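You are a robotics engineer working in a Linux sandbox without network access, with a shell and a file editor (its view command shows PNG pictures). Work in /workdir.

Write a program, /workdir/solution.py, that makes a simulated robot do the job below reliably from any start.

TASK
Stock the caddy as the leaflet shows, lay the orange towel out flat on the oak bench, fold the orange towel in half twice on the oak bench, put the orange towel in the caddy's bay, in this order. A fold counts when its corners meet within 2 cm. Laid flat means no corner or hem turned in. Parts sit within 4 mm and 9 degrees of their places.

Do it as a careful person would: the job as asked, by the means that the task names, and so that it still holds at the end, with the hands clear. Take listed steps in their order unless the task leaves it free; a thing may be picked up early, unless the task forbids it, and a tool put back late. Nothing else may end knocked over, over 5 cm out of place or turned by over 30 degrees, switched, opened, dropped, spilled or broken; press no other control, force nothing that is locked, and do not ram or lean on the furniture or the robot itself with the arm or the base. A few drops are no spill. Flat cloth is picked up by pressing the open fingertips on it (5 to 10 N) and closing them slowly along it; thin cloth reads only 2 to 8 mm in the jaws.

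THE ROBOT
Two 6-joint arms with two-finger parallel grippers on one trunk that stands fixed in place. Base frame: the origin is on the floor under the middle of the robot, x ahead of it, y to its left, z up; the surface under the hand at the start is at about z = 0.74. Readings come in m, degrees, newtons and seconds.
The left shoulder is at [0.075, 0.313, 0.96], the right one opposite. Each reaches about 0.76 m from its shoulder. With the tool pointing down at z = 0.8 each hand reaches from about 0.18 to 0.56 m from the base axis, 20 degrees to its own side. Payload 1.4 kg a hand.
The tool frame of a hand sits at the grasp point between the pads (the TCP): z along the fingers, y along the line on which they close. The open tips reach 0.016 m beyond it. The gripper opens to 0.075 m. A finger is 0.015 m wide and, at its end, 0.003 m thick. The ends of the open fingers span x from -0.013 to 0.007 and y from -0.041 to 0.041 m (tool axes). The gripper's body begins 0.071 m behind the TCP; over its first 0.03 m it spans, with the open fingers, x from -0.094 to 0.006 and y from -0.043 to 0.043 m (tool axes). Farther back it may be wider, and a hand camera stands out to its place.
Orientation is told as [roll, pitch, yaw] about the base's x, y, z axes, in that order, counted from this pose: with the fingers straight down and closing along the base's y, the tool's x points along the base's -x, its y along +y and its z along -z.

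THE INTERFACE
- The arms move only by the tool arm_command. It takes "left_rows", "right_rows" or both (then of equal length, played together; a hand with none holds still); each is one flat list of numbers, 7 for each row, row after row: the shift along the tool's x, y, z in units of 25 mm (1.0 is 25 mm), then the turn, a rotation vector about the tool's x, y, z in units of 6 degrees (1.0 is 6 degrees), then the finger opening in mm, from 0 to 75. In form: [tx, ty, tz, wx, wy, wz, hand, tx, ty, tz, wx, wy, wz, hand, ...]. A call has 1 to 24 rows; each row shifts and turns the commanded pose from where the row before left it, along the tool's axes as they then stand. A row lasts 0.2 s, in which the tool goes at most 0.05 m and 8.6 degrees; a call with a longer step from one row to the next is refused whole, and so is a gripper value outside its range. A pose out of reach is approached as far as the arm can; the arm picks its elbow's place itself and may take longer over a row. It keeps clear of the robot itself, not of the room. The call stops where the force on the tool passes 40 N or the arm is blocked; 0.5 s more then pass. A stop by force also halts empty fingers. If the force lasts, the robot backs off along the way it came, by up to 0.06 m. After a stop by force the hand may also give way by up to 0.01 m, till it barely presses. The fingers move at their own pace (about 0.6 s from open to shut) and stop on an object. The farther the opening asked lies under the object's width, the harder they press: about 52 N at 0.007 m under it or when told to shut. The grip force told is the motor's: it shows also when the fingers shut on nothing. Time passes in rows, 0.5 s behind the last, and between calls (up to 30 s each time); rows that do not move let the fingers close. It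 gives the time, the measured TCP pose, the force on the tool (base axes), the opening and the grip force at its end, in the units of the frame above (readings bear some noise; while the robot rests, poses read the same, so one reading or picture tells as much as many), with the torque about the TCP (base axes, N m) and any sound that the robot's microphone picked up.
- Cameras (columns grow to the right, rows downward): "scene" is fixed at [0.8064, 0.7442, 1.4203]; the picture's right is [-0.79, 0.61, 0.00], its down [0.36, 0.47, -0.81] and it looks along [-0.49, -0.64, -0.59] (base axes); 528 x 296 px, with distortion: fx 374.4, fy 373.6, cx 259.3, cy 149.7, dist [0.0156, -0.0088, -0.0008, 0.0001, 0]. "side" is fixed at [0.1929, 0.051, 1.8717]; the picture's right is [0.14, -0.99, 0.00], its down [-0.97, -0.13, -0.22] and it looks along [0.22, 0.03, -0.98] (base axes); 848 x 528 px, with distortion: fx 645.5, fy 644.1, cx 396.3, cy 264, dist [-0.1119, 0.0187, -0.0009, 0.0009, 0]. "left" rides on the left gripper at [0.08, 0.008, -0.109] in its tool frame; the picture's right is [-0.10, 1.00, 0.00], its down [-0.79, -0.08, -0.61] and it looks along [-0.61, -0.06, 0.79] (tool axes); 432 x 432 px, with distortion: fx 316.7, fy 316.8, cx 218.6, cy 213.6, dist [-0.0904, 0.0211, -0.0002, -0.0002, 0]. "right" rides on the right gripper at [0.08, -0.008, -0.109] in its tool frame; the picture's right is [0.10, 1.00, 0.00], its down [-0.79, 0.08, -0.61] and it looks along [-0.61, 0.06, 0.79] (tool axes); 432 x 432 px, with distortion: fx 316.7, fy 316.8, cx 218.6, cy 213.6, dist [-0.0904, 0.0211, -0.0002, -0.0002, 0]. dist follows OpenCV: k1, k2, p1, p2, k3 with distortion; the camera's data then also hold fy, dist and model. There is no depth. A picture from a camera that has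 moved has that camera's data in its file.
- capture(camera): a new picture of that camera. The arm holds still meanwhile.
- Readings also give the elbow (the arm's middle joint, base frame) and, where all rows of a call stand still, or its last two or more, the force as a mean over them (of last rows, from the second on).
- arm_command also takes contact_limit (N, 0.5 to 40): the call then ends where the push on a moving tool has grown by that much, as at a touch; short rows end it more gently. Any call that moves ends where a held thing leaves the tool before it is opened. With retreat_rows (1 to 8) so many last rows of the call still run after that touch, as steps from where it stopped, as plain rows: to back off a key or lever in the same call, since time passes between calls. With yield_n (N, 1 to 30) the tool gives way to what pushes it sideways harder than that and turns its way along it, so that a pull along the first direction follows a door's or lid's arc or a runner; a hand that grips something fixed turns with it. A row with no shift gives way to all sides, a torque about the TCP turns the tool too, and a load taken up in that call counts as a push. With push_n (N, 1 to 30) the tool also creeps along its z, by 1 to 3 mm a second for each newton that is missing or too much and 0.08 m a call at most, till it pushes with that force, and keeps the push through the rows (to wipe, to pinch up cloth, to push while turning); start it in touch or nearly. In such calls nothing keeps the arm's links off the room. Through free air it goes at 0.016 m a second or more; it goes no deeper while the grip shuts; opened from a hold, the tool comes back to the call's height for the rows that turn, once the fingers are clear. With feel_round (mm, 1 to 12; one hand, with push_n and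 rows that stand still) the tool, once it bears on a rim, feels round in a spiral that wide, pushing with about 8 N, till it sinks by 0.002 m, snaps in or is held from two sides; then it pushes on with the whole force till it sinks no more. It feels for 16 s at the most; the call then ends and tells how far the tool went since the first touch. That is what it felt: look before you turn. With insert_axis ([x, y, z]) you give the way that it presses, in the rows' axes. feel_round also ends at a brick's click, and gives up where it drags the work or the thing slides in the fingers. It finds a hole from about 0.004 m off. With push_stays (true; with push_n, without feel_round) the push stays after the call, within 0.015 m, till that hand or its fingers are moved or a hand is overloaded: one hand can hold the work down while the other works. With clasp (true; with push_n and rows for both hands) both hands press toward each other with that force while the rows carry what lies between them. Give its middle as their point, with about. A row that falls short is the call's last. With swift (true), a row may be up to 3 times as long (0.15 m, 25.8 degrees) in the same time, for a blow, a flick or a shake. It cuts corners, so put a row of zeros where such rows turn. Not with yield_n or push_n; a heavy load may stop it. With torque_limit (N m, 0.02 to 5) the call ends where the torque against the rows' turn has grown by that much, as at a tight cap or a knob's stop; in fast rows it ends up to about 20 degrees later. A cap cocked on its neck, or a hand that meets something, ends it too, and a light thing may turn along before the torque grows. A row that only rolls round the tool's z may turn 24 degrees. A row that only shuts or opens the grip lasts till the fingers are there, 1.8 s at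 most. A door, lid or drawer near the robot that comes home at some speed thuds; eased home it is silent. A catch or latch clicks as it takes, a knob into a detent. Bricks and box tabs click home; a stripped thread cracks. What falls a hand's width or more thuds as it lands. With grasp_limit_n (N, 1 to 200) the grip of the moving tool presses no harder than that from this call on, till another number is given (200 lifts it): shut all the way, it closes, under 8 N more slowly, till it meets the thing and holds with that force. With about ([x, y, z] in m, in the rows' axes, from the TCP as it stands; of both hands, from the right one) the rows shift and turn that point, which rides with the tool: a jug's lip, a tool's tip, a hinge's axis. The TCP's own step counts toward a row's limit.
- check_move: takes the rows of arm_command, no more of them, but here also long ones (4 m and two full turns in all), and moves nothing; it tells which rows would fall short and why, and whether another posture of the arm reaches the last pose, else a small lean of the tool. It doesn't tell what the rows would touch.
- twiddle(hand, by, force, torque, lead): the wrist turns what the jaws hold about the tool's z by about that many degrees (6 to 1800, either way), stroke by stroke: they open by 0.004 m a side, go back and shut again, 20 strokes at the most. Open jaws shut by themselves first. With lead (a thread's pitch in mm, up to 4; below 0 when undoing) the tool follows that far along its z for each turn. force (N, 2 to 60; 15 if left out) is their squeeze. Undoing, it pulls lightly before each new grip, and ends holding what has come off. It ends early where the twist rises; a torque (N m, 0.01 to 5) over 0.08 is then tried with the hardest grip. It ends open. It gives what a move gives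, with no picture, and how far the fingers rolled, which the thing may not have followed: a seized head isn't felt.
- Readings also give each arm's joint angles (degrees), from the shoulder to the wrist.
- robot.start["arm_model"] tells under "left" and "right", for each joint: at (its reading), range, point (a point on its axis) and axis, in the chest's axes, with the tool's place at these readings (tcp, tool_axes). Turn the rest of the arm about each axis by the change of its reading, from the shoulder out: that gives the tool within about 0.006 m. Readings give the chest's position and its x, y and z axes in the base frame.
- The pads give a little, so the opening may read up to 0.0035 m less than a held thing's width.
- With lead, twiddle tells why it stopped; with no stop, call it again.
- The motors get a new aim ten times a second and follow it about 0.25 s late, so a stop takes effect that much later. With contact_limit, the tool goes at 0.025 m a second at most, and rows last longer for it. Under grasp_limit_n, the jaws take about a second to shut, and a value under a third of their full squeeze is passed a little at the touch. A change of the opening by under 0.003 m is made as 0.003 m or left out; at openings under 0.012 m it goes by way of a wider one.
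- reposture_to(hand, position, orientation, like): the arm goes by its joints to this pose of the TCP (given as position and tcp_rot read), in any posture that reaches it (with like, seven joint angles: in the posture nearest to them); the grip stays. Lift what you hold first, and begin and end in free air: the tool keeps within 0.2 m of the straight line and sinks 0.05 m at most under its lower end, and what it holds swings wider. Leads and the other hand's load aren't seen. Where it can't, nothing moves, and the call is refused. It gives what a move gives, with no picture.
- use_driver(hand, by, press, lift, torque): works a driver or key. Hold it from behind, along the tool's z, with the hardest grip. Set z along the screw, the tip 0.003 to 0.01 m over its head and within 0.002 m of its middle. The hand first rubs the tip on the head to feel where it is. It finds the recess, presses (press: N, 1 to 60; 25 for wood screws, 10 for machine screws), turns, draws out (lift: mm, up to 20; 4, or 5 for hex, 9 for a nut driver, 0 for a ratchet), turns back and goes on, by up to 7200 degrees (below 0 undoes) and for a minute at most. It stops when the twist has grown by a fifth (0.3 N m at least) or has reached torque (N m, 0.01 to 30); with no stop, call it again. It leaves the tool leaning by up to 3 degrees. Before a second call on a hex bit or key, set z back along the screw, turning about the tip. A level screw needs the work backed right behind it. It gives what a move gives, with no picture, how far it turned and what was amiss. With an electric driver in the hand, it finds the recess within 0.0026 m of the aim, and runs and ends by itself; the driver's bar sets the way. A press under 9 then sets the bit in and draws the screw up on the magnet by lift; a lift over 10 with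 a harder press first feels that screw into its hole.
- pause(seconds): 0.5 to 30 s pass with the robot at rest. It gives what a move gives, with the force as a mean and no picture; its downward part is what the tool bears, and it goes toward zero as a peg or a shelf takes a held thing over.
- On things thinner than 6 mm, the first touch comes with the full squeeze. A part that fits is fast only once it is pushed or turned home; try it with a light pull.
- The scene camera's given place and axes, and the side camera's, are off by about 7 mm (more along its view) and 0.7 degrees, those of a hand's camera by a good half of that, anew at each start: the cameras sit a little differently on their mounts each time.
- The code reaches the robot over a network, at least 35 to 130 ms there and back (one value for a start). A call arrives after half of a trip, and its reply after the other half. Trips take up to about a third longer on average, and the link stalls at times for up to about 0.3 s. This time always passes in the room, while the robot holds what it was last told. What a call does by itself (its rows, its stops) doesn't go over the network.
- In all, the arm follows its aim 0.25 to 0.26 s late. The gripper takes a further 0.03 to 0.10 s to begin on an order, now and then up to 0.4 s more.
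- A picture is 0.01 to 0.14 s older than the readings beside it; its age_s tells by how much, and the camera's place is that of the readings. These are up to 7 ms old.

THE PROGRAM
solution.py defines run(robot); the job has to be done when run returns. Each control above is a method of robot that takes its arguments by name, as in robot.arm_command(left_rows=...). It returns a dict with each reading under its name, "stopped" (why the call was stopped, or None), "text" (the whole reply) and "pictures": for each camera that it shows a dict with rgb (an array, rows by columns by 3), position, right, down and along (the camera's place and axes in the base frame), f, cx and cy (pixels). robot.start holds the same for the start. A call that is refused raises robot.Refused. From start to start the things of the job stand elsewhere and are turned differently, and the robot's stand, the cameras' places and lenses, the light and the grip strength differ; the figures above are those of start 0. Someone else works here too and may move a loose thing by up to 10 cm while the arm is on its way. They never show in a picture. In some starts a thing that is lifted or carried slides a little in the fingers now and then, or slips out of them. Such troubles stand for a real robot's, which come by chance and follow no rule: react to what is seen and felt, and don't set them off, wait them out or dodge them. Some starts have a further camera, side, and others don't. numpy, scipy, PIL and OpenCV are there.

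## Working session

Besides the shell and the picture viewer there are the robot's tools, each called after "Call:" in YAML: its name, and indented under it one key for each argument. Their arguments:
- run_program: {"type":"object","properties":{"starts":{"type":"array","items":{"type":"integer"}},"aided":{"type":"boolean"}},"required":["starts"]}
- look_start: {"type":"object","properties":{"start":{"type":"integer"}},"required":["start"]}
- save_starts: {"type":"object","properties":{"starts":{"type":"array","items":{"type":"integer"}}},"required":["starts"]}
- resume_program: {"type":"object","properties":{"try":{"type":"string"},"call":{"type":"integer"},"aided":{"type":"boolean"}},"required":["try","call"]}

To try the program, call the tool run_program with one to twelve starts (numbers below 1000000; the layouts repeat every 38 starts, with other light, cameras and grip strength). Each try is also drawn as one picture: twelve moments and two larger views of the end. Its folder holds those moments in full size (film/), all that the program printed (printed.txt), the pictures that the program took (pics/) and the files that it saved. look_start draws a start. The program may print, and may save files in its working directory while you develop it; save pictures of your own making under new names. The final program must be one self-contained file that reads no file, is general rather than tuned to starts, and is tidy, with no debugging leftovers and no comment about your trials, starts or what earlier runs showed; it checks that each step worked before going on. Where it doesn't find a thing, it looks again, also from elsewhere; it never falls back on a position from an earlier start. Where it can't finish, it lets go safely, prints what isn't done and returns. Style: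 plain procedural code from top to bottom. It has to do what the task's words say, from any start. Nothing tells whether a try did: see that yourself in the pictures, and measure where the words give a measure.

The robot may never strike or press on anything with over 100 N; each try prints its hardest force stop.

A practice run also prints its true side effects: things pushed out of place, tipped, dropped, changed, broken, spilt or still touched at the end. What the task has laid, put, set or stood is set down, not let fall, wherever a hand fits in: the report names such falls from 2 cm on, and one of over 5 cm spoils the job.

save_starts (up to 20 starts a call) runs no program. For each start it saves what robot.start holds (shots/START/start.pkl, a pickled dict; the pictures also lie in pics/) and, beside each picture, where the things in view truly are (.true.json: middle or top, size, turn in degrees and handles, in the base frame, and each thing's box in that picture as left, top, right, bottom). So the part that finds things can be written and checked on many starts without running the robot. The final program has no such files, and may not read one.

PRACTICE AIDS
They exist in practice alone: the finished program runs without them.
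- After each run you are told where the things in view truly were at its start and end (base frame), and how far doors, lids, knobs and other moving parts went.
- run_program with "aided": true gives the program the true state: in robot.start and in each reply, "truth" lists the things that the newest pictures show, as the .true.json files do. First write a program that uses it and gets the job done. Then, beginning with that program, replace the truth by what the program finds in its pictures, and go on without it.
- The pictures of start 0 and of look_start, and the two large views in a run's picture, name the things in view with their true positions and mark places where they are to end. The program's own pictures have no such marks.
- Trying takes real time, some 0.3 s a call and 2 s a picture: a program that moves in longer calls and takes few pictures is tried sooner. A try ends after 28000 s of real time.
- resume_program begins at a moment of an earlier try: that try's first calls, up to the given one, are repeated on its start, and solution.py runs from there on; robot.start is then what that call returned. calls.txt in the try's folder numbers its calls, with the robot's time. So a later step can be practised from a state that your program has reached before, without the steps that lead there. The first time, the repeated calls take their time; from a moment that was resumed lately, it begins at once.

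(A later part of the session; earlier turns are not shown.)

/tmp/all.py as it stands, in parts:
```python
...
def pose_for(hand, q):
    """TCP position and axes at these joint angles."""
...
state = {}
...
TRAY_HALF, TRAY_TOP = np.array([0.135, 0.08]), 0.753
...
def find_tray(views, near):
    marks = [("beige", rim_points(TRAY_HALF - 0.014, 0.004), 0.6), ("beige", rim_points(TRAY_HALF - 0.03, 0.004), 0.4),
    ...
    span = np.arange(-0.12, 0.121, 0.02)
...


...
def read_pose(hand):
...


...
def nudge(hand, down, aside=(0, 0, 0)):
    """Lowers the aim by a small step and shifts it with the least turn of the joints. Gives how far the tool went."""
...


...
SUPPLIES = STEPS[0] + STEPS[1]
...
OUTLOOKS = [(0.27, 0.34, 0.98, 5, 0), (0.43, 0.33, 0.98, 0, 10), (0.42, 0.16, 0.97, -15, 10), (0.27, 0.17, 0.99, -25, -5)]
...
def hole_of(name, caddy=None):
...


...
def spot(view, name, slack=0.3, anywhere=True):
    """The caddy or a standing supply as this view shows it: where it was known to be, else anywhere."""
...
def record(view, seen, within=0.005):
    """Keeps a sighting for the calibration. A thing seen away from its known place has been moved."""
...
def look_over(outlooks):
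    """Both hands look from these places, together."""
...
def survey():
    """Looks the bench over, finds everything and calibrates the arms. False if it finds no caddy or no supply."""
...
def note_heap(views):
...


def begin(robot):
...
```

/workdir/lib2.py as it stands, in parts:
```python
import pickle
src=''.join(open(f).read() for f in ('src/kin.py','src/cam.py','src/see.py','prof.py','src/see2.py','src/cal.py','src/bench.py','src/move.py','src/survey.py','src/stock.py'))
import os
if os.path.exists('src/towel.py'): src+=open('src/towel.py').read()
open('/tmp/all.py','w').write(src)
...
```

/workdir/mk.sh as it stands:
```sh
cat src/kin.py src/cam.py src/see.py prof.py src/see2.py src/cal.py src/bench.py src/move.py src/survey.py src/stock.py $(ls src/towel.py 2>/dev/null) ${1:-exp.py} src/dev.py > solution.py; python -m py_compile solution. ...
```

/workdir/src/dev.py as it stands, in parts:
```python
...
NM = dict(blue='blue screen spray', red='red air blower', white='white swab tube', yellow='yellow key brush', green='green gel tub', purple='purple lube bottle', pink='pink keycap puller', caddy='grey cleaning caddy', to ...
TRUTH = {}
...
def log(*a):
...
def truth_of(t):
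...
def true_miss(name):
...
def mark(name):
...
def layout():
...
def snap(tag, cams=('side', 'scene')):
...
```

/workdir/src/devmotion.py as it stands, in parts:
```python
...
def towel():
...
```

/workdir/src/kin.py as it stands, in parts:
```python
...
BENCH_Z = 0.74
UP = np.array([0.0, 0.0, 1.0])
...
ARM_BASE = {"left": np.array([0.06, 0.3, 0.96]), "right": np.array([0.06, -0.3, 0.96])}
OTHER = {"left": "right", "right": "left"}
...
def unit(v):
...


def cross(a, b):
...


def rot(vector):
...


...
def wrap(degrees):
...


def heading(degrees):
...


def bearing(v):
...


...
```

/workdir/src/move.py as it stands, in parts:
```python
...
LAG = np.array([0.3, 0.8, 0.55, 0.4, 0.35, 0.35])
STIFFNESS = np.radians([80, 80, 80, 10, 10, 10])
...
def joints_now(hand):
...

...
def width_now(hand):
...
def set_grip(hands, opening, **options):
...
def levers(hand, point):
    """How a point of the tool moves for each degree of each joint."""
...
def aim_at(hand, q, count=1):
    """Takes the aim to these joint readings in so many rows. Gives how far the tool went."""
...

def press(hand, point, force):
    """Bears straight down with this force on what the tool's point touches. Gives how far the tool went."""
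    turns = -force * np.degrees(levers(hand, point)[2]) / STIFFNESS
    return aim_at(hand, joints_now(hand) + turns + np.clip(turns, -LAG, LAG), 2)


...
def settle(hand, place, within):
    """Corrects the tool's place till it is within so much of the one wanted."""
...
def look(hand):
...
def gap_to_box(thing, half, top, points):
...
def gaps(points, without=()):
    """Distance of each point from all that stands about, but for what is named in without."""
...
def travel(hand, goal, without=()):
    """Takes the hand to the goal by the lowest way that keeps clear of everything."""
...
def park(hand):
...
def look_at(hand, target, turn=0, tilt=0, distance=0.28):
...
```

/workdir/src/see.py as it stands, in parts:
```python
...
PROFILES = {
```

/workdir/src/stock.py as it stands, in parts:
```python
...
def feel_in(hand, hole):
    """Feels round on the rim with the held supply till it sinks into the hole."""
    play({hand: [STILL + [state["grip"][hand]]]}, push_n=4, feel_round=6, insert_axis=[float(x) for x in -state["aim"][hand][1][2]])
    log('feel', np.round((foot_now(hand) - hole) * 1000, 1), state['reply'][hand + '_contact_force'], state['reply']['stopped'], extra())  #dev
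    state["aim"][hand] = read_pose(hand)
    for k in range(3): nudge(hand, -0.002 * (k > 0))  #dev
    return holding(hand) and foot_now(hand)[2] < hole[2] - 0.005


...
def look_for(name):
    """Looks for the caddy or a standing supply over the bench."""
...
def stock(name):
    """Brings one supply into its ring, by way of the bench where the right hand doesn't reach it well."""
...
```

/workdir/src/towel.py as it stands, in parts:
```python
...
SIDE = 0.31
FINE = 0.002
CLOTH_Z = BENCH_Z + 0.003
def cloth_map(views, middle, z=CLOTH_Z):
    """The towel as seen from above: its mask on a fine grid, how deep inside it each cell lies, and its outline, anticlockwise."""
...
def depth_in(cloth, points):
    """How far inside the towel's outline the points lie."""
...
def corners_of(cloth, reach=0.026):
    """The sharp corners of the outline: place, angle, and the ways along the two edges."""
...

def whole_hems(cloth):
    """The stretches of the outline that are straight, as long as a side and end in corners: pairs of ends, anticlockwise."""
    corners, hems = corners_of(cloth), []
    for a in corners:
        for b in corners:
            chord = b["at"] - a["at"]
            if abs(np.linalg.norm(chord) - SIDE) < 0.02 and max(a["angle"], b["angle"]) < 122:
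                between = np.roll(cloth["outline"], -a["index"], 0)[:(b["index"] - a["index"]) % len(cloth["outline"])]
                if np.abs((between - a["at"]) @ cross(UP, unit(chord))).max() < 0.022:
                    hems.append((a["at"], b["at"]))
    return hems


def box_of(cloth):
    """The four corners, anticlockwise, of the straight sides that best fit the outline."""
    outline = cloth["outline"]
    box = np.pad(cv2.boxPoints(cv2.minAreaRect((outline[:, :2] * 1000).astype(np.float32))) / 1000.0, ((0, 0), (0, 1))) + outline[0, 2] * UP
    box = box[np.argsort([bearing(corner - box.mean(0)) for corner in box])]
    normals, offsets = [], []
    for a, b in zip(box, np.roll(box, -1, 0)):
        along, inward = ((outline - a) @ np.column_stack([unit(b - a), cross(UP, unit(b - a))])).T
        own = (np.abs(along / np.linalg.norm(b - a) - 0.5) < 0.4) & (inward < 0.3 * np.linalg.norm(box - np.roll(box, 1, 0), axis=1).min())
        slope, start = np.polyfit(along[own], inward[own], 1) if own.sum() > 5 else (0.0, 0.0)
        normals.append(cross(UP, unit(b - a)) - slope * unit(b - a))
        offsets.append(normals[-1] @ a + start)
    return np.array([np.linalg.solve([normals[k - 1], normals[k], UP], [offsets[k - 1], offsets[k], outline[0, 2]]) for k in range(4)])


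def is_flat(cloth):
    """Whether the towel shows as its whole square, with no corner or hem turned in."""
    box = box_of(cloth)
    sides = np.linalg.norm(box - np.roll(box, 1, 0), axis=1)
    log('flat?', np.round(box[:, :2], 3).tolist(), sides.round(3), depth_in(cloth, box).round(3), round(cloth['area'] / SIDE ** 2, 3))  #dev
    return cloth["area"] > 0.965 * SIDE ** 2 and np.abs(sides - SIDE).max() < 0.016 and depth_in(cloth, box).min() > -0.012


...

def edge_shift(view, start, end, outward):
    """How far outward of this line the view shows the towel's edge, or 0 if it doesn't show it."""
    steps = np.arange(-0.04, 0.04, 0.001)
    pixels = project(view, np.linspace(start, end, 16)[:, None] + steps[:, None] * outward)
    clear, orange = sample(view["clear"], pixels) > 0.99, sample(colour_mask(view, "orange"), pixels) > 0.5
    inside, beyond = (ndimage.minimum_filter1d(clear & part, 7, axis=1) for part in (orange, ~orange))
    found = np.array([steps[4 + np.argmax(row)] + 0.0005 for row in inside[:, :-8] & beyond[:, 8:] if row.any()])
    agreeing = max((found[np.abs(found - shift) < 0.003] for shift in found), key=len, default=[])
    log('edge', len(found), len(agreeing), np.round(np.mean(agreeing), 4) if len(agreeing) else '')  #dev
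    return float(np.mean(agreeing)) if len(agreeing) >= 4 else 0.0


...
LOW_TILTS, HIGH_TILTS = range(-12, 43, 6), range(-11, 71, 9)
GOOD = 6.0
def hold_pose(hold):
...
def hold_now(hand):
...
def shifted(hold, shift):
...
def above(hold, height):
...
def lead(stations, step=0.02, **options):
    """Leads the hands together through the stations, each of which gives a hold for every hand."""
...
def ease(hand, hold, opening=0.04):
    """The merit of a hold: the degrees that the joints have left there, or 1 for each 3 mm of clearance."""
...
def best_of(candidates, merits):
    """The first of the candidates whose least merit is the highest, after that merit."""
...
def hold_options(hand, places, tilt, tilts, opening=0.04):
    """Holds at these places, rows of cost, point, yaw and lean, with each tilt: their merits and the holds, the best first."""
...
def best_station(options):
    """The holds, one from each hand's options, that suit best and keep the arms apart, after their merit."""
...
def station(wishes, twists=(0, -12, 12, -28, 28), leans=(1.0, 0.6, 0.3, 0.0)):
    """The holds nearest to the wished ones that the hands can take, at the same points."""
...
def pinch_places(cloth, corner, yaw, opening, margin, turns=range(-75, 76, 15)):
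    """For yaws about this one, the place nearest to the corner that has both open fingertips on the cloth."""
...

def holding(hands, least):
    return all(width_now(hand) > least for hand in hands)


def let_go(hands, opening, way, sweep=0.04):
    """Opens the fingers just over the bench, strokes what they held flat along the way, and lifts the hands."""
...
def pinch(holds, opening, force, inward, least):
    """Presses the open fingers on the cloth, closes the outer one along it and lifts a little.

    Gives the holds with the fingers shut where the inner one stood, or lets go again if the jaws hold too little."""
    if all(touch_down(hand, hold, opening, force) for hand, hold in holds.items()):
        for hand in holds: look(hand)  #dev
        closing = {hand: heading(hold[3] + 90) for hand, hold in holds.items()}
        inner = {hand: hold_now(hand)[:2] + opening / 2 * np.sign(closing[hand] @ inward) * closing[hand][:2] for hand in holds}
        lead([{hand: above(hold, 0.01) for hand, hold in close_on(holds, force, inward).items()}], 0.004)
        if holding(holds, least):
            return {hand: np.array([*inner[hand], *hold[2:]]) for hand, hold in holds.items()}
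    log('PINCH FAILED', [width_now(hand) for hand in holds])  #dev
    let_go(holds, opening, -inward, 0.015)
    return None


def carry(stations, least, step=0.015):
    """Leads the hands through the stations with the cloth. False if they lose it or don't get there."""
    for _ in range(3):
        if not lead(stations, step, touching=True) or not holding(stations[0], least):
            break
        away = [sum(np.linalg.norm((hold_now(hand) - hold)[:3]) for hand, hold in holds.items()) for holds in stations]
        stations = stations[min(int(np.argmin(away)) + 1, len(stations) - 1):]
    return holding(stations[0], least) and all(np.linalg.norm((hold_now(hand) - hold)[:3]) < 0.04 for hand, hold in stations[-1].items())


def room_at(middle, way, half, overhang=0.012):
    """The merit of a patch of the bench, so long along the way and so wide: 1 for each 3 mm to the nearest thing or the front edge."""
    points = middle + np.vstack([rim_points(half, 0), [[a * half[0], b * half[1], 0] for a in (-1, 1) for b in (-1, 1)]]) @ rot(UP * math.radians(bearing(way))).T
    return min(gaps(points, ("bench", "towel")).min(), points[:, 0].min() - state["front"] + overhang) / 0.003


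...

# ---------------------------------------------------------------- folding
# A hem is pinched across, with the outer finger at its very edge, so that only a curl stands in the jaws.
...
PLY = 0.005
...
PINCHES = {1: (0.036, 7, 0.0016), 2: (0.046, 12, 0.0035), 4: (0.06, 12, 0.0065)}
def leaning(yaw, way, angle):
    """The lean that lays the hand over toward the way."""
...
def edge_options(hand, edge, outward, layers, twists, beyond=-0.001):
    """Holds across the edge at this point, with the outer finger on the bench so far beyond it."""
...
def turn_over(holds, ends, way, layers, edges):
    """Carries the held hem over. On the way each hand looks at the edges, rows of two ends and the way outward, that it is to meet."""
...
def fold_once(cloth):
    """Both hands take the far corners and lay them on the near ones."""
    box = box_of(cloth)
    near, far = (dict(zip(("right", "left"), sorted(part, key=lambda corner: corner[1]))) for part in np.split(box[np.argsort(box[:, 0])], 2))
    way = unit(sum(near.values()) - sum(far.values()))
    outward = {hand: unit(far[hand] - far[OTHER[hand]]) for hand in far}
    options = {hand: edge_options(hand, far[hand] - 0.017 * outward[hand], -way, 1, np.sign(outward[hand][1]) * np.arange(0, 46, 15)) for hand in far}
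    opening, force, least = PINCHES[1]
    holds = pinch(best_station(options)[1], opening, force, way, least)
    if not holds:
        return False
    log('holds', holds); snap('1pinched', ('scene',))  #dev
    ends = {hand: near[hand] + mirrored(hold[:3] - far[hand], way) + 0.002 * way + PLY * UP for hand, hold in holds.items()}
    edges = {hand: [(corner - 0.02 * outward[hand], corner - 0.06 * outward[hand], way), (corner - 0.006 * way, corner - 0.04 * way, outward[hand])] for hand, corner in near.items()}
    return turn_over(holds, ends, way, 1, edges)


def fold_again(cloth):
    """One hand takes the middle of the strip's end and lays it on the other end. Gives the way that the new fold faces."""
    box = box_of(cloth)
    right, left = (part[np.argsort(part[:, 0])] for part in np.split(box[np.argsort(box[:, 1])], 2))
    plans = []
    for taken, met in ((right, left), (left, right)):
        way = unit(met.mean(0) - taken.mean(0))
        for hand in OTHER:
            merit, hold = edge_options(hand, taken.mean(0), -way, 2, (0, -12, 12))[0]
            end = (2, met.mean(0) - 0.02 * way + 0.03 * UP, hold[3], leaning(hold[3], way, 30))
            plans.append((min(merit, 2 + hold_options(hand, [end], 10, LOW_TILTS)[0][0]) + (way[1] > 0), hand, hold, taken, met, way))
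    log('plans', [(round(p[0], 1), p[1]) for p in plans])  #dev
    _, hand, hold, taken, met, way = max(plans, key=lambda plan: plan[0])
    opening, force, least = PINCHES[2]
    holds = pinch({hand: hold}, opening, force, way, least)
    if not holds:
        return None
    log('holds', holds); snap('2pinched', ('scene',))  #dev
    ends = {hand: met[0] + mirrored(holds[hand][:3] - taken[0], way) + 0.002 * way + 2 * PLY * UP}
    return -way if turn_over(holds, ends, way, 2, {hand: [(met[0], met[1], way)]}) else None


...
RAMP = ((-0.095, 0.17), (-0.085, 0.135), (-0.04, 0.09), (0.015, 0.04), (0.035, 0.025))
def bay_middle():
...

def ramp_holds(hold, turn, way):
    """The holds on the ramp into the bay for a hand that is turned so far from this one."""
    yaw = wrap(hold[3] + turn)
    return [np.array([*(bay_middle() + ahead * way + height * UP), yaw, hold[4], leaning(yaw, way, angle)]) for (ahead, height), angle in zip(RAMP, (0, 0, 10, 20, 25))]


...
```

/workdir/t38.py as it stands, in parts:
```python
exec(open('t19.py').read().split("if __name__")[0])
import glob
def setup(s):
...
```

```bash
cd /workdir && cp src/towel.py towel_v4.py && python - <<'P'
import re
s=open('src/towel.py').read()
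s=s.replace('def holding(hands, least)','def has_cloth(hands, least)').replace('holding(holds, least)','has_cloth(holds, least)').replace('holding(stations[0], least)','has_cloth(stations[0], least)')
s=s.replace('let_go(','release(')
# hems
a=s.index('def whole_hems'); b=s.index('def box_of')
s=s[:a]+'''def whole_hems(cloth):
    """The stretches of the outline that are straight, as long as a side and end in corners: how far each is from that, and its ends, anticlockwise."""
    corners, hems = corners_of(cloth), []
    for a in corners:
        for b in corners:
            chord = b["at"] - a["at"]
            if abs(np.linalg.norm(chord) - SIDE) < 0.025 and max(a["angle"], b["angle"]) < 122:
                between = np.roll(cloth["outline"], -a["index"], 0)[:(b["index"] - a["index"]) % len(cloth["outline"])]
                bend = np.abs((between - a["at"]) @ cross(UP, unit(chord))).max()
                if bend < 0.025:
                    hems.append((150 * abs(np.linalg.norm(chord) - SIDE + 0.005) + 80 * bend + 0.04 * (abs(a["angle"] - 95) + abs(b["angle"] - 95)), a["at"], b["at"]))
    return hems


'''+s[b:]
a=s.index('def is_flat'); b=s.index('def edge_shift')
s=s[:a]+'''def shows_as(cloth, least, most):
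    """Whether the towel fills a box whose short and long sides lie between these lengths."""
    box = box_of(cloth)
    sides = np.linalg.norm(box - np.roll(box, 1, 0), axis=1).reshape(2, 2)
    sides = sides[:, np.argsort(sides.sum(0))]
    log('shape', np.round(box[:, :2], 3).tolist(), (sides.T * 1000).round().tolist(), depth_in(cloth, box).round(3), round(cloth['area'] / sides.mean(0).prod(), 3))  #dev
    return (sides > least).all() and (sides < most).all() and cloth["area"] > 0.97 * sides.mean(0).prod() and depth_in(cloth, box).min() > -0.013


def is_flat(cloth):
    """Whether the towel shows as its whole square, with no corner or hem turned in."""
    return shows_as(cloth, SIDE - 0.012, SIDE + 0.016)


def note_towel(middle, way=heading(0), half=(SIDE / 2, SIDE / 2), height=0.05):
    state["things"]["towel"] = {"name": "towel", "at": np.array([*middle[:2], BENCH_Z]), "axes": rot(UP * math.radians(bearing(way))), "half": np.array(half), "top": BENCH_Z + height}


def see_towel(z=CLOTH_Z):
    """Both hands look down on the towel in turn. Where it isn't, they look over the bench for it."""
    for _ in range(3):
        views, middle = [], state["things"].get("towel", {}).get("at")
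        for hand in OTHER if middle is not None else ():
            park(OTHER[hand])
            state["grip"][hand] = 75.0
            for shift, tilt in ((-0.05, -15), (0.06, -5)):
                views.append(look_at(hand, middle + [shift, 0, 0], -0.6 * bearing(middle - ARM_BASE[hand]), tilt, 0.38))
        park("right")
        cloth = cloth_map([view for view in views if view], middle, z) if any(views) else None
        if cloth:
            box = box_of(cloth)
            note_towel(box.mean(0), box[1] - box[0], np.linalg.norm(box[1:3] - box[:2], axis=1) / 2)
            CLOTHS.append(cloth); snap('seen', ('side',) * ('side' in state['robot'].start['pictures']) or ('scene',))  #dev
            if cloth["unseen"] < 10 or np.linalg.norm(box.mean(0) - middle) < 0.03:
                return cloth
        else:
            park("left")
            note_heap(look_over(OUTLOOKS))
    return cloth


'''+s[b:]
a=s.index('def room_at'); b=s.index('# ---------------------------------------------------------------- folding')
s=s[:a]+'''# ---------------------------------------------------------------- making room

BERTH = 0.03


def patch_points(middle, ahead):
    span = np.linspace(-SIDE / 2, SIDE / 2, 11)
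    return middle + np.array([[a, b] for a in span for b in span if max(abs(a), abs(b)) > SIDE / 2 - 0.001]) @ [ahead, cross(UP, ahead)]


def best_patch(without):
    """The best patch of the bench for the spread towel: its room, its middle and the way that its far hem faces."""
    patches = []
    for turn in (0, -6, 6, -12, 12):
        for near in max(state["front"] + 0.02, 0.27) + np.array([0, -0.008, 0.015, 0.03]):
            for y in np.arange(-0.12, 0.18, 0.005):
                middle = np.array([near + SIDE / 2 * (1 + math.sin(math.radians(abs(turn)))), y, CLOTH_Z])
                room = gaps(patch_points(middle, heading(turn)), ("bench", "towel") + without).min()
                patches.append((min(room, BERTH) + 0.1 * min(room, 2 * BERTH) - 0.05 * abs(y) - 0.0004 * abs(turn) - 0.1 * abs(near - max(state["front"] + 0.02, 0.27)), room, middle, heading(turn)))
    return max(patches, key=lambda patch: patch[0])[1:]


def see_tray():
    """Finds the tray anew."""
    park("right")
    for distance in (0.33, 0.42):
        at = state["things"]["tray"]["at"]
        views = [view for turn in (-25, 25) for view in [look_at("left", at, turn, -5, distance)] if view]
        tray = views and find_tray(views, at)
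        log('tray', tray and (tray['at'].round(3), round(bearing(tray['axes'][:, 0])), round(tray['score'], 2)), TRUTH.get(NM['tray'], {}).get('centre'), TRUTH.get(NM['tray'], {}).get('yaw'))  #dev
        if tray:
            state["things"]["tray"] = dict(tray, name="tray")
            return True
    return False


def slide_tray(goal):
    """The left hand takes the empty tray by the middle of a long wall and slides it to the goal."""
    for _ in range(3):
        tray = state["things"].pop("tray")
        shift, across = goal - tray["at"], tray["axes"][:, 1] * np.sign(tray["axes"][1, 1])
        wall = tray["at"] + (TRAY_HALF[1] - 0.003) * across + 0.007 * UP
        hold = best_of([np.array([*wall, bearing(across) - 90, tilt, 0]) for tilt in sorted(LOW_TILTS, key=abs)], lambda hold: (ease("left", hold), ease("left", shifted(hold, shift))))[1]
        state["things"]["tray"], state["grip"]["left"] = tray, 40.0
        travel("left", hold_pose(above(hold, 0.04)))
        lead([{"left": above(hold, 0.004)}], 0.008)
        settle("left", hold_pose(hold)[0], 0.0015)
        set_grip(["left"], 0.0, grasp_limit_n=200)
        log('tray held', width_now('left'), state['reply']['left_contact_force']); look('left')  #dev
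        lead([{"left": shifted(hold_now("left"), shift + 0.001 * UP)}], 0.008, touching=True)
        look('left')  #dev
        set_grip(["left"], 0.03)
        lead([{"left": above(hold_now("left"), 0.05)}], 0.01)
        tray["at"] = goal
        if see_tray() and np.linalg.norm(state["things"]["tray"]["at"] - goal) < 0.015:
            return True
    return False


def make_room():
    """Chooses the patch for the towel, and slides the tray aside if it leaves too little room."""
    if "tray" in state["things"] and see_tray() and best_patch(())[0] < 0.7 * BERTH:
        _, middle, ahead = best_patch(("tray",))
        tray = state["things"]["tray"]
        state["tray home"] = tray["at"]
        slide_tray(next(at for at in (tray["at"] + [0, y, 0] for y in np.arange(0.02, 0.21, 0.01))
                        if at[1] > 0.48 or gap_to_box(dict(tray, at=at), TRAY_HALF, TRAY_TOP, patch_points(middle, ahead)).min() > 1.4 * BERTH))
    log('patch', best_patch(()))  #dev
    return best_patch(())[1:]


# ---------------------------------------------------------------- laying flat
# Two corners are pinched, and the towel is hung from them, drawn taut and led down a slope, so that its free end lands
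# first. From a heap that leaves a hem straight, and hung by a whole hem the towel lies flat.

SLOPE = ((-0.18, 0.337), (-0.18, 0.302), (-0.11, 0.257), (0.0, 0.147), (0.105, 0.037), (0.135, 0.003))
CORNER_PINCHES = ((0.04, 0.008), (0.055, 0.012), (0.07, 0.014))
SIDES = {"left": 1, "right": -1}


def plan_hanging(cloth, a, b, ahead, opening, margin):
    """The holds at these two corners, after their merit, and the way that the towel is then laid."""
    plans = [(-math.inf, None, None)]
    for corners, way in (({"left": b, "right": a}, ahead), ({"left": a, "right": b}, -ahead)):
        yaw = bearing(corners["left"] - corners["right"]) - 90
        if abs(wrap(yaw - bearing(ahead))) < 115:
            merit, holds = best_station({hand: hold_options(hand, pinch_places(cloth, corners[hand], yaw - 12 * side, opening, margin), 15, LOW_TILTS, opening)
                                         for hand, side in SIDES.items()})
            plans.append((merit - 0.01 * abs(wrap(yaw - bearing(ahead))), holds, way))
    return max(plans, key=lambda plan: plan[0])


def hang_and_lay(holds, way, middle, ahead, opening):
    """Hangs the towel from the holds and lays it on the patch, the held hem facing that way."""
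    chord, start = (holds["left"] - holds["right"])[:3], (holds["left"] + holds["right"])[:3] / 2
    span, turn, least = np.linalg.norm(chord), wrap(bearing(ahead) + 90 - bearing(chord)), PINCHES[1][2]
    turns = {hand: np.clip(wrap(hold[3] + turn - bearing(ahead)), -50, 50) + bearing(ahead) - hold[3] for hand, hold in holds.items()}
    slope = [middle + along * way + height * UP for along, height in SLOPE]

    def pair(point, width, part=1.0):
        return station({hand: np.array([*(point + side * width / 2 * heading(bearing(chord) + part * turn)), holds[hand][3] + part * turns[hand], 25, 0]) for hand, side in SIDES.items()})

    done = carry([pair(start + part * (slope[0] - start) * [1, 1, 0] + height * UP, span - 0.01 * part, part)
                  for part, height in ((0.0, 0.06), (0.25, 0.17), (0.5, 0.25), (0.75, 0.31), (1.0, SLOPE[0][1]))], least, 0.02)
    snap('hung', ('scene',))  #dev
    top = pair(slope[0], span + 0.02)
    for wanted in np.arange(span, 0.45, 0.012):
        lead([{hand: shifted(top[hand], side * (wanted - span - 0.02) / 2 * cross(UP, ahead)) for hand, side in SIDES.items()}], touching=True)
        taut = np.linalg.norm((hold_now("left") - hold_now("right"))[:3])
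        log('span', round(wanted, 3), round(taut, 4), width_now('left'), width_now('right'))  #dev
        if wanted - taut > 0.011 or not has_cloth(holds, least):
            break
    snap('taut', ('scene',))  #dev
    lead([pair(point, min(taut, SIDE)) for point in slope[1:]], touching=True)
    snap('lain', ('scene',))  #dev
    release(holds, opening, way)
    note_towel(middle, ahead)
    return done


def corner_pairs(cloth, facing, held):
    """Pairs of corners to hang the towel by, after their faults: whole hems but the one last held, and the outermost corners to each side."""
    pairs = [(fault + 6 * (held is not None and cross(unit(b - a), UP) @ held > 0.7), a, b) for fault, a, b in whole_hems(cloth)]
    points = np.array([corner["at"] for corner in corners_of(cloth)] if len(corners_of(cloth)) > 2 else cloth["outline"])
    for quarter in range(4):
        a, b = (points[np.argmax(points @ heading(facing + 90 * quarter + side))] for side in (-45, 45))
        pairs += [(9 + 2 * quarter, a, b)] * bool(np.linalg.norm(b - a) > 0.12)
    return sorted(pairs, key=lambda pair: pair[0])


def lay_flat(middle, ahead):
    """Spreads the towel on the patch. Gives it as it is then seen, or None."""
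    misses, lays, held = 0, 0, None
    for _ in range(12):
        cloth = see_towel()
        if not cloth or (is_flat(cloth) and np.linalg.norm(cloth["middle"] - middle) < 0.04):
            return cloth
        opening, margin = CORNER_PINCHES[misses % 3]
        plans = []
        for fault, a, b in corner_pairs(cloth, 15 + 90 * (lays + misses // 3), held):
            if not plans or GOOD - fault > max(plan[0] for plan in plans):
                merit, holds, way = plan_hanging(cloth, a, b, ahead, opening, margin)
                plans.append((min(merit, 0.3 * merit) - fault, holds, way))
                log('pair', round(fault, 1), a[:2].round(3), b[:2].round(3), round(merit, 1), holds and {h[0]: v[[0, 1, 3, 4]].round(3).tolist() for h, v in holds.items()})  #dev
        _, holds, way = max(plans, key=lambda plan: plan[0], default=(0, None, None))
        holds = holds and pinch(holds, opening, 8, np.zeros(3), PINCHES[1][2])
        if holds:
            snap('pinched', ('scene',))  #dev
            hang_and_lay(holds, way, middle, ahead, opening)
            misses, lays, held = 0, lays + 1, way
        else:
            misses += 1
    return None


'''+s[b:]
s=s.replace("GOOD - fault > max(plan[0] for plan in plans)","0.3 * GOOD - fault > max(plan[0] for plan in plans)")
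a=s.index('def ramp_holds'); 
s=s[:a]+'''def ramp_holds(yaw, way):
    """The holds on the ramp into the bay."""
    return [np.array([*(bay_middle() + ahead * way + height * UP), yaw, 10, leaning(yaw, way, angle)]) for (ahead, height), angle in zip(RAMP, (0, 0, 10, 20, 25))]


def plan_stowing(cloth, facing):
    """The right hand's hold on the last fold, after its merit; the way that this fold faces now, and in the bay."""
    box = box_of(cloth)
    fold = box[np.argsort(box @ facing)[2:]]
    outward = cross(unit(fold[0] - fold[1]), UP)
    outward, along, plans = outward * np.sign(outward @ facing), bearing(state["things"]["caddy"]["axes"][:, 0]), []
    for merit, hold in {round(hold[3]): (merit, hold) for merit, hold in edge_options("right", fold.mean(0), outward, 4, (0,), 0.004)[::-1]}.values():
        for way in (heading(along + quarter) for quarter in (0, 90, 180, 270)):
            turn = wrap(bearing(way) - bearing(outward))
            ramp = [hold_options("right", [(0.0, step[:3], step[3], part * step[5]) for part in (1.0, 0.3)], 10, LOW_TILTS)[0][0] for step in ramp_holds(hold[3] + turn, way)[::2]]
            plans.append((min(merit, *ramp) - 0.01 * abs(turn), hold, outward, way))
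    return max(plans, key=lambda plan: plan[0])


def stow(cloth, facing):
    """The right hand carries the twice folded towel into the caddy's bay."""
    merit, hold, outward, way = plan_stowing(cloth, facing)
    log('stow', merit, hold, way)  #dev
    opening, force, least = PINCHES[4]
    holds = pinch({"right": hold}, opening, force, -outward, least)
    if not holds:
        return False
    snap('3pinched', ('scene',)); look('right')  #dev
    ramp = [station({"right": step}) for step in ramp_holds(hold[3] + wrap(bearing(way) - bearing(outward)), way)]
    raised = np.array([*(holds["right"][:3] - 0.06 * outward + 0.16 * UP), hold[3], hold[4], 0])
    carry([station({"right": raised})], least)
    snap('3up', ('scene',)); look('right')  #dev
    carry(ramp[:1], least)
    snap('3over', ('scene',)); look('right')  #dev
    done = carry(ramp[1:], least, 0.01)
    snap('3down', ('scene',)); look('right')  #dev
    release(holds, 0.03, way, 0.035)
    return done
'''
open('src/towel.py','w').write(s)
s=open('src/move.py').read()
s=s.replace('''def press(hand, point, force):
    """Bears straight down with this force on what the tool's point touches. Gives how far the tool went."""
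    turns = -force * np.degrees(levers(hand, point)[2]) / STIFFNESS
    return aim_at(hand, joints_now(hand) + turns + np.clip(turns, -LAG, LAG), 2)
''','''def bearing_down(hand, point, force):
    """The aim, as joint readings, at which the tool's point bears straight down with this force."""
    turns = -force * np.degrees(levers(hand, point)[2]) / STIFFNESS
    return joints_now(hand) + turns + np.clip(turns, -LAG, LAG)


def press(hand, point, force):
    """Bears down on what the tool's point touches. Gives how far the tool went."""
    return aim_at(hand, bearing_down(hand, point, force), 2)
''')
open('src/move.py','w').write(s)
P
grep -E -A4 " feel " runs/014_start{16,36,9}/log.txt | cut -c1-230 | head -30; grep -E " UPDATE " runs/01[234]_*/log.txt | grep -v "None$" | cut -c1-150 | head -20; sed -n 1,30p src/kin.py
```

```text
runs/014_start16/log.txt:217 #35 feel [ 5.2 -4.3 -4.9] [-3.6, 0.5, 4.8] None the right tool went since the first touch: [-0.0106, 0.0042, -0.0015]
runs/014_start16/log.txt-218 #35 nudge r [0. 0. 0.] [-0.1  0.   0.1] [-2.2 -0.7  5.4] 
runs/014_start16/log.txt-219 #35 nudge r [0. 0. 2.] [-0.2 -0.1  0.1] [-2.6 -1.1  5.4] 
runs/014_start16/log.txt-220 #35 nudge r [0. 0. 2.] [-3.4  2.4 -4.1] [-1.6 -1.7  2.7] 
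runs/014_start16/log.txt-221 #35 nudge r [ 0.  0. -4.] [ 0.9 -0.1 -7.8] [ 0.7 -1.8  0.6] 
--
runs/014_start16/log.txt:312 #46 feel [ 8.9 -2.9 -2.9] [0.4, 1.1, 4.4] None the right tool went since the first touch: [-0.0007, -0.0009, -0.0012]
runs/014_start16/log.txt-313 #46 nudge r [0. 0. 0.] [-0.1 -0.1  0.1] [-0.1  0.8  3.1] 
runs/014_start16/log.txt-314 #46 nudge r [0. 0. 2.] [0. 0. 0.] [-0.3  0.5  3. ] 
runs/014_start16/log.txt-315 #46 nudge r [0. 0. 2.] [-0.1 -0.   0.1] [-0.1  0.9  3.2] 
runs/014_start16/log.txt-317 #46 move r 5  [ 0.5798 -0.4174  0.8313] [-14.2  -2.3 -21.3] 33.8  
--
runs/014_start16/log.txt:346 #48 feel [  0.1  -1.4 -19. ] [-1.4, -0.9, 4.9] None the right tool went since the first touch: [-0.0024, 0.0008, 0.0001]
runs/014_start16/log.txt-347 #48 nudge r [0. 0. 0.] [ 0.1 -0.   0.1] [-1.2 -0.3  5.3] 
runs/014_start16/log.txt-348 #48 nudge r [0. 0. 2.] [-0.  -0.   0.1] [-1.4  0.3  3.7] 
runs/014_start16/log.txt-349 #48 nudge r [0. 0. 2.] [-0.  -0.2  0.1] [-2.8  0.4  3.7] 
runs/014_start16/log.txt-350 #48 nudge r [ 0.   0.  -2.5] [ 0.   0.  -0.1] [-0.3 -0.5  4.8] 
--
runs/014_start36/log.txt:472 #66 feel [ -2.3   1.1 -21.6] [0.2, 0.3, 6.1] None the right tool went since the first touch: [-0.0035, 0.0025, 0.0004]
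runs/014_start36/log.txt-473 #66 nudge r [0. 0. 0.] [0. 0. 0.] [ 0.6 -0.6  6.3] 
runs/014_start36/log.txt-474 #66 nudge r [0. 0. 2.] [0.1 0.3 0.2] [ 1.6 -0.5  3.9] 
runs/014_start36/log.txt-475 #66 nudge r [0. 0. 2.] [0.1 0.5 0. ] [ 1.9 -1.8  2.7] 
runs/014_start36/log.txt-476 #66 nudge r [ 0.   0.  -2.5] [ 0.   0.  -0.3] [ 0.9 -0.9  5. ] 
--
runs/014_start9/log.txt:437 #66 feel [12.4 -1.1 -3.6] [0.7, -0.3, 7.5] None the right tool went since the first touch: [-0.0047, -0.0028, -0.0004]
runs/014_start9/log.txt-438 #66 nudge r [0. 0. 0.] [-0.  -0.3  0.1] [0.7 0.4 6.6] 
runs/014_start9/log.txt-439 #66 nudge r [0. 0. 2.] [0.  0.3 0.1] [ 0.1 -0.1  6.3] 
runs/014_start9/log.txt-440 #66 nudge r [0. 0. 2.] [-0.3 -0.4  0.2] [1.5 0.2 5.4] 
runs/014_start9/log.txt-442 #66 move r 5  [ 0.6062 -0.3511  0.8223] [-15.6  -0.5 -22.3] 19.4  
runs/013_start16/log.txt:187 #34 UPDATE red m1.00 n54 err[ 3.8 16.3  0.1] tilt 0 [0.399 0.342 0.744]
runs/013_start21/log.txt:89 #21 UPDATE red m0.85 n80 err[ 5.2 14.7  0.4] tilt 0 [0.421 0.32  0.744]
runs/013_start36/log.txt:97 #21 UPDATE red m0.82 n62 err[11.3 23.8  0.6] tilt 0 [0.422 0.305 0.744]
runs/013_start36/log.txt:97 #21 UPDATE blue m1.00 n52 err[12.4 25.1  0.4] tilt 0 [0.496 0.32  0.744]
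runs/013_start36/log.txt:97 #21 UPDATE pink m1.00 n55 err[ 6.6 16.7  0.3] tilt 0 [0.38  0.224 0.744]
runs/013_start36/log.txt:97 #21 UPDATE green m1.00 n41 err[ 5.2 20.7  0.3] tilt 0 [0.328 0.288 0.744]
runs/013_start36/log.txt:141 #26 UPDATE red m0.99 n124 err[0.2 2.1 0.5] tilt 0 [0.432 0.323 0.744]
runs/013_start36/log.txt:141 #26 UPDATE blue m0.96 n73 err[0.2 2.5 0.5] tilt 0 [0.506 0.336 0.744]
runs/013_start36/log.txt:141 #26 UPDATE pink m0.78 n47 err[0.1 0.4 0.1] tilt 0 [0.386 0.235 0.744]
runs/013_start36/log.txt:267 #41 UPDATE blue m0.98 n82 err[10.7 16.7  0.1] tilt 0 [0.496 0.32  0.744]
runs/013_start36/log.txt:267 #41 UPDATE pink m1.00 n57 err[ 5.7 11.7 -0. ] tilt 0 [0.38  0.223 0.744]
runs/013_start36/log.txt:485 #65 UPDATE green m1.00 n37 err[-0.3  0.3  0. ] tilt 0 [0.332 0.299 0.744]
import functools
import math
import numpy as np
import cv2
from scipy.spatial.transform import Rotation
from scipy import ndimage

# ---------------------------------------------------------------- geometry of the robot

BENCH_Z = 0.74
UP = np.array([0.0, 0.0, 1.0])
TOOL_DOWN = np.diag([-1.0, 1.0, -1.0])
ARM_BASE = {"left": np.array([0.06, 0.3, 0.96]), "right": np.array([0.06, -0.3, 0.96])}
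OTHER = {"left": "right", "right": "left"}
SHOULDER_OUT, UPPER_ARM, FOREARM, FOREARM_BEND = 0.02, 0.264, 0.2523, 13.76
WRIST_LINK, WRIST_TO_TCP = 0.0736, np.array([0.044, 0.0, 0.1667])
JOINT_LOW = np.array([-140.0, -80.0, 37.0, -86.0, 10.0, -113.0])
JOINT_HIGH = np.array([140.0, 110.0, 165.0, 86.0, 170.0, 113.0])


def unit(v):
    v = np.asarray(v, float)
    return v / (np.linalg.norm(v) + 1e-12)


def cross(a, b):
    return np.array([a[1] * b[2] - a[2] * b[1], a[2] * b[0] - a[0] * b[2], a[0] * b[1] - a[1] * b[0]])


def rot(vector):
```

```bash
cd /workdir && python - <<'P'
s=open('src/stock.py').read()
s=s.replace('''    state["aim"][hand] = read_pose(hand)
    for k in range(3): nudge(hand, -0.002 * (k > 0))  #dev
''','''    state["aim"][hand] = read_pose(hand) if state["reply"]["stopped"] else pose_for(hand, bearing_down(hand, state["held"][hand]["at"], 4))
    press(hand, state["held"][hand]["at"], 0.5)
''')
open('src/stock.py','w').write(s)
P
cat > src/job.py <<'P'


# ---------------------------------------------------------------- the job

def see_caddy():
    """Finds the caddy anew."""
    park("left")
    for turn, tilt in ((0, 10), (45, 10)):
        view = look_at("right", np.mean([hole_of(name) for name in SUPPLIES], axis=0), turn, tilt, 0.3)
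        seen = view and spot(view, "caddy")
        log('caddy', truth_of(seen) if seen else None)  #dev
        if seen:
            record(view, seen, 0.008)
            return True
    return look_for("caddy")


def fold_twice(cloth):
    """Folds the flat towel. Gives it as it is then seen and the way that the last fold faces, or None if a fold doesn't come right."""
    for _ in range(3):
        fold_once(cloth)
        cloth = see_towel(CLOTH_Z + PLY)
        if not cloth or not is_flat(cloth):
            break
    mark('fold1')  #dev
    if not cloth or not shows_as(cloth, (0.146, SIDE - 0.012), (0.165, SIDE + 0.017)):
        return None
    for _ in range(3):
        facing = fold_again(cloth)
        cloth = see_towel(CLOTH_Z + 2 * PLY)
        if not cloth or not shows_as(cloth, (0.146, SIDE - 0.012), (0.168, SIDE + 0.02)):
            break
    mark('fold2')  #dev
    return (cloth, facing) if cloth and facing is not None and shows_as(cloth, 0.14, 0.178) else None


def do_job():
    """Gives what could not be done, or None."""
    if not survey():
        return "the caddy and the supplies were not found, so nothing is done"
    log('survey', layout(), {n: truth_of(t) for n, t in state['things'].items() if n in PROFILES or n == 'caddy'}, state.get('front'))  #dev
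    for name in SUPPLIES:
        state['busy'] = name  #dev
        done = stock(name)
        log('STOCK', name, done, true_miss(name))  #dev
    mark('stocked')  #dev
    see_caddy()
    middle, ahead = make_room()
    mark('room')  #dev
    for _ in range(2):
        cloth = lay_flat(middle, ahead)
        if not cloth:
            return "the towel is not laid flat"
        mark('laid')  #dev
        folded = fold_twice(cloth)
        if folded:
            break
    else:
        return "the towel is not folded"
    see_caddy()
    stow(*folded)
    look_at('right', bay_middle(), 0, 0, 0.33)  #dev
    snap('end', ('scene',))  #dev
    if "tray home" in state:
        see_tray()
        slide_tray(state["tray home"])
    return None


def run(robot):
    begin(robot)
    print(do_job() or "done")
    for hand in OTHER:
        park(hand)
P
python - <<'P'
s=open('/workdir/src/towel.py').read()
s=s.replace('''    return turn_over(holds, ends, way, 1, edges)
''','''    note_towel(box.mean(0) + SIDE / 4 * way, way, (SIDE / 4, SIDE / 2))
    return turn_over(holds, ends, way, 1, edges)
''')
s=s.replace('''    return -way if turn_over(holds, ends, way, 2, {hand: [(met[0], met[1], way)]}) else None
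''','''    note_towel(box.mean(0) + SIDE / 4 * way, way, (SIDE / 4, SIDE / 4))
    return -way if turn_over(holds, ends, way, 2, {hand: [(met[0], met[1], way)]}) else None
''')
open('/workdir/src/towel.py','w').write(s)
P
sed -i 's/\${1:-exp.py}/${1:-src\/job.py}/' mk.sh
cat > t44.py <<'P'
exec(open('t38.py').read().split("if __name__")[0])
def snap(*a): pass
SL=[]
def log(*a):
    if a[0]=='station': SL.append(a[1])
def fake(middle,ahead,half):
    span=np.arange(-0.32,0.32,FINE); P=np.stack(np.broadcast_arrays(middle[0]+span[:,None],middle[1]+span[None,:],CLOTH_Z),-1)
    global share_of
    m=((np.abs((P-middle)@ahead)<half[0]+.002)&(np.abs((P-middle)@cross(UP,ahead))<half[1]+.002)).astype(float)
    share_of=lambda *a:(m,m*0+1)
    return cloth_map([],middle)
carry=lambda *a,**k:True
def release(*a): pass
def lead(*a,**k): pass
hold_now=lambda h:np.array([0,SIDES[h]*.135,0,0,0,0.])
has_cloth=lambda *a:True
width_now=lambda h:0
look=lambda h:None
edge_shift=lambda *a:0
settle=lambda *a:0
pinch=lambda holds,*a:holds
_bs=best_station
for s in map(int,sys.argv[1:]):
    setup(s); t0=time.time(); del state['things']['towel']
    r0=best_patch(())[0]; sh=0
    if r0<0.7*BERTH:
        _,middle,ahead=best_patch(('tray',)); tray=state['things']['tray']
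        at=next(at for at in (tray["at"] + [0, y, 0] for y in np.arange(0.02, 0.21, 0.01)) if at[1] > 0.48 or gap_to_box(dict(tray, at=at), TRAY_HALF, TRAY_TOP, patch_points(middle, ahead)).min() > 1.4 * BERTH)
        sh=at[1]-tray['at'][1]; tray['at']=at
    r,middle,ahead=best_patch(()); ac=cross(UP,ahead)
    o='%2d f%.2f r%3d sh%2d r%2d (%.2f %5.2f %3d)'%(s,state['front'],r0*1000,sh*100,r*1000,*middle[:2],bearing(ahead))
    c=fake(middle,ahead,(.155,.155)); 
    for q in (0,90,180,270):
        out=heading(bearing(ahead)+q); a,b=(middle+.155*(out+k*cross(UP,out)) for k in (-1,1))
        m,holds,way=plan_hanging(c,a,b,ahead,.04,.008); SL.clear(); hang_and_lay(holds,way,middle,ahead,.04)
        o+=' |%d/%d'%(round(m),round(min(SL)))
    SL.clear(); MS=[]
    def best_station(op):
        r=_bs(op); MS.append(r[0]); return r
    fold_once(c); o+=' f1 %d/%d'%(round(MS[0]),round(min(SL))); best_station=_bs
    c=fake(middle-.0775*ahead,ahead,(.0775,.155)); SL.clear(); facing=fold_again(c); o+=' f2 %d %d'%(bearing(facing),round(min(SL)))
    c=fake(middle-.0775*ahead-.0775*facing,ahead,(.0775,.0775)); m,hold,out,way=plan_stowing(c,facing); SL.clear(); stow(c,facing)
    print(o,'stow %d yaw%d way%d %d'%(round(m),hold[3],bearing(way),round(min(SL))),'%.0fs'%(time.time()-t0),flush=True)
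P
(OMP_NUM_THREADS=1 timeout 560 python t44.py $(seq 0 18) > /tmp/a.txt 2>&1 &  OMP_NUM_THREADS=1 timeout 560 python t44.py $(seq 19 37) > /tmp/b.txt 2>&1; wait); cat /tmp/a.txt /tmp/b.txt
```

```text
Traceback (most recent call last):
  File "/workdir/t44.py", line 1, in <module>
    exec(open('t38.py').read().split("if __name__")[0])
    ~~~~^^^^^^^^^^^^^^^^^^^^^^^^^^^^^^^^^^^^^^^^^^^^^^^
  File "<string>", line 1
    exec(open('t19.py').read().split("
                                     ^
SyntaxError: unterminated string literal (detected at line 1)
Traceback (most recent call last):
  File "/workdir/t44.py", line 1, in <module>
    exec(open('t38.py').read().split("if __name__")[0])
    ~~~~^^^^^^^^^^^^^^^^^^^^^^^^^^^^^^^^^^^^^^^^^^^^^^^
  File "<string>", line 1
    exec(open('t19.py').read().split("
                                     ^
SyntaxError: unterminated string literal (detected at line 1)
```

```bash
cd /workdir && sed -i "1s/.*/exec(open('t38.py').read().split('\\\\nif __name__')[0])/" t44.py && head -1 t44.py && (OMP_NUM_THREADS=1 timeout 560 python t44.py $(seq 0 18) > /tmp/a.txt 2>&1 &  OMP_NUM_THREADS=1 timeout 560 python t44.py $(seq 19 37) > /tmp/b.txt 2>&1; wait); cat /tmp/a.txt /tmp/b.txt
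```

```text
exec(open('t38.py').read().split('\nif __name__')[0])
 0 f0.22 r 25 sh 0 r25 (0.44  0.06  -6) |5/4 |-16/-12 |5/4 |2/4 f1 2/5 f2 -95 5 stow -8 yaw-6 way-100 -6 22s
 1 f0.17 r  3 sh 2 r 3 (0.42 -0.05   0) |2/2 |1/2 |3/0 |1/0 f1 -2/4 f2 90 -2 stow -8 yaw0 way87 -6 19s
 2 f0.22 r 32 sh 0 r32 (0.42  0.00   0) |5/6 |3/5 |5/5 |3/5 f1 6/3 f2 -90 6 stow -9 yaw0 way-79 -6 19s
 3 f0.17 r -5 sh 7 r 1 (0.42  0.01   0) |2/4 |1/4 |5/4 |3/3 f1 -2/5 f2 90 -1 stow -8 yaw0 way99 -6 28s
 4 f0.32 r 13 sh 8 r52 (0.49  0.07   0) |5/5 |0/3 |6/4 |-2/-61 f1 -28/4 f2 -90 6 stow -9 yaw0 way-117 -6 21s
 5 f0.27 r-10 sh13 r52 (0.44  0.11   0) |5/4 |-61/-60 |6/4 |3/5 f1 -5/2 f2 -90 6 stow -9 yaw0 way-68 -6 29s
 6 f0.17 r-15 sh 2 r-15 (0.42 -0.01   0) |-16/-9 |-4/5 |5/5 |-14/4 f1 -26/2 f2 -90 2 stow -9 yaw0 way-114 -6 20s
 7 f0.22 r 41 sh 0 r41 (0.43  0.00   0) |6/6 |3/5 |5/5 |3/5 f1 5/5 f2 -90 6 stow -9 yaw0 way-117 -6 23s
 8 f0.17 r 36 sh 0 r36 (0.43 -0.04   0) |6/5 |3/5 |5/5 |3/5 f1 5/4 f2 90 6 stow -8 yaw0 way85 -6 25s
 9 f0.32 r 24 sh 0 r24 (0.49 -0.08   0) |4/3 |1/-42 |6/4 |-29/2 f1 -28/0 f2 -90 4 stow -9 yaw0 way-91 -7 27s
10 f0.32 r 35 sh 0 r35 (0.49 -0.03   0) |5/6 |1/-61 |6/4 |-10/2 f1 -23/5 f2 -90 2 stow -8 yaw0 way-87 -6 27s
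Traceback (most recent call last):
  File "/workdir/t44.py", line 28, in <module>
    at=next(at for at in (tray["at"] + [0, y, 0] for y in np.arange(0.02, 0.21, 0.01)) if at[1] > 0.48 or gap_to_box(dict(tray, at=at), TRAY_HALF, TRAY_TOP, patch_points(middle, ahead)).min() > 1.4 * BERTH)
StopIteration
19 f0.22 r 36 sh 0 r36 (0.43 -0.04   0) |5/5 |3/5 |5/5 |3/5 f1 5/4 f2 -90 6 stow -9 yaw0 way-105 -6 27s
20 f0.32 r-10 sh17 r51 (0.49  0.10   0) |5/6 |-61/-60 |6/4 |1/4 f1 -16/4 f2 -90 6 stow -9 yaw0 way-104 -6 27s
21 f0.22 r 13 sh 7 r35 (0.42  0.02   0) |6/5 |3/5 |5/5 |2/1 f1 2/5 f2 -90 6 stow -8 yaw0 way-82 -6 22s
22 f0.27 r -4 sh12 r53 (0.44  0.12   0) |5/4 |-61/-60 |6/4 |2/3 f1 -15/2 f2 -90 6 stow -8 yaw0 way-91 -6 26s
23 f0.22 r 21 sh 0 r21 (0.43 -0.08   0) |5/3 |3/5 |5/4 |-22/-15 f1 3/4 f2 -90 4 stow -9 yaw0 way168 -6 27s
24 f0.22 r-10 sh10 r37 (0.43  0.06   0) |5/5 |3/3 |5/5 |2/3 f1 2/4 f2 -90 6 stow -8 yaw0 way-91 -6 29s
25 f0.22 r  1 sh 9 r37 (0.43  0.00   0) |5/6 |3/5 |5/5 |3/5 f1 5/4 f2 -90 6 stow -8 yaw0 way-94 -6 21s
26 f0.22 r 37 sh 0 r37 (0.43 -0.07   0) |5/4 |3/5 |5/5 |0/-13 f1 5/4 f2 -90 5 stow -8 yaw0 way-88 -6 19s
27 f0.27 r -3 sh10 r51 (0.44  0.02   0) |5/6 |3/5 |6/5 |3/5 f1 4/4 f2 -90 6 stow -8 yaw0 way-90 -6 25s
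28 f0.17 r  0 sh 2 r 0 (0.42  0.00   0) |-2/2 |0/5 |5/5 |0/5 f1 -10/2 f2 -90 6 stow -9 yaw0 way-77 -6 28s
29 f0.22 r 26 sh 0 r26 (0.42 -0.04   0) |6/5 |4/5 |5/3 |3/4 f1 5/5 f2 -90 3 stow -8 yaw0 way-93 -6 26s
30 f0.17 r 12 sh 9 r12 (0.42  0.00   0) |3/5 |3/5 |5/5 |3/5 f1 1/5 f2 -90 6 stow -10 yaw0 way160 -7 24s
31 f0.17 r 47 sh 0 r47 (0.43  0.00   0) |6/6 |3/5 |5/5 |2/-2 f1 0/4 f2 -90 6 stow -8 yaw0 way-99 -6 21s
32 f0.27 r 13 sh 8 r49 (0.44  0.06   0) |5/6 |2/-6 |6/5 |2/2 f1 3/5 f2 -90 6 stow -9 yaw0 way-104 -6 18s
33 f0.27 r 29 sh 0 r29 (0.46  0.01   0) |5/5 |3/5 |6/5 |-13/2 f1 -15/5 f2 -90 5 stow -9 yaw0 way-100 -6 25s
34 f0.27 r -6 sh12 r49 (0.44  0.11   0) |5/4 |-61/-60 |6/4 |3/5 f1 -23/2 f2 -90 6 stow -9 yaw0 way-102 -6 16s
35 f0.27 r-10 sh15 r31 (0.44  0.16   0) |5/3 |-61/-60 |6/4 |3/-12 f1 -17/1 f2 -90 5 stow -8 yaw0 way-94 -6 15s
36 f0.22 r 60 sh 0 r60 (0.43 -0.09   0) |5/3 |3/4 |5/5 |-27/-26 f1 5/4 f2 -90 5 stow -8 yaw0 way-87 -6 22s
37 f0.32 r 33 sh 0 r33 (0.49 -0.04   0) |5/5 |1/-61 |6/4 |-1/2 f1 -26/5 f2 -90 6 stow -10 yaw0 way-73 -8 20s
```

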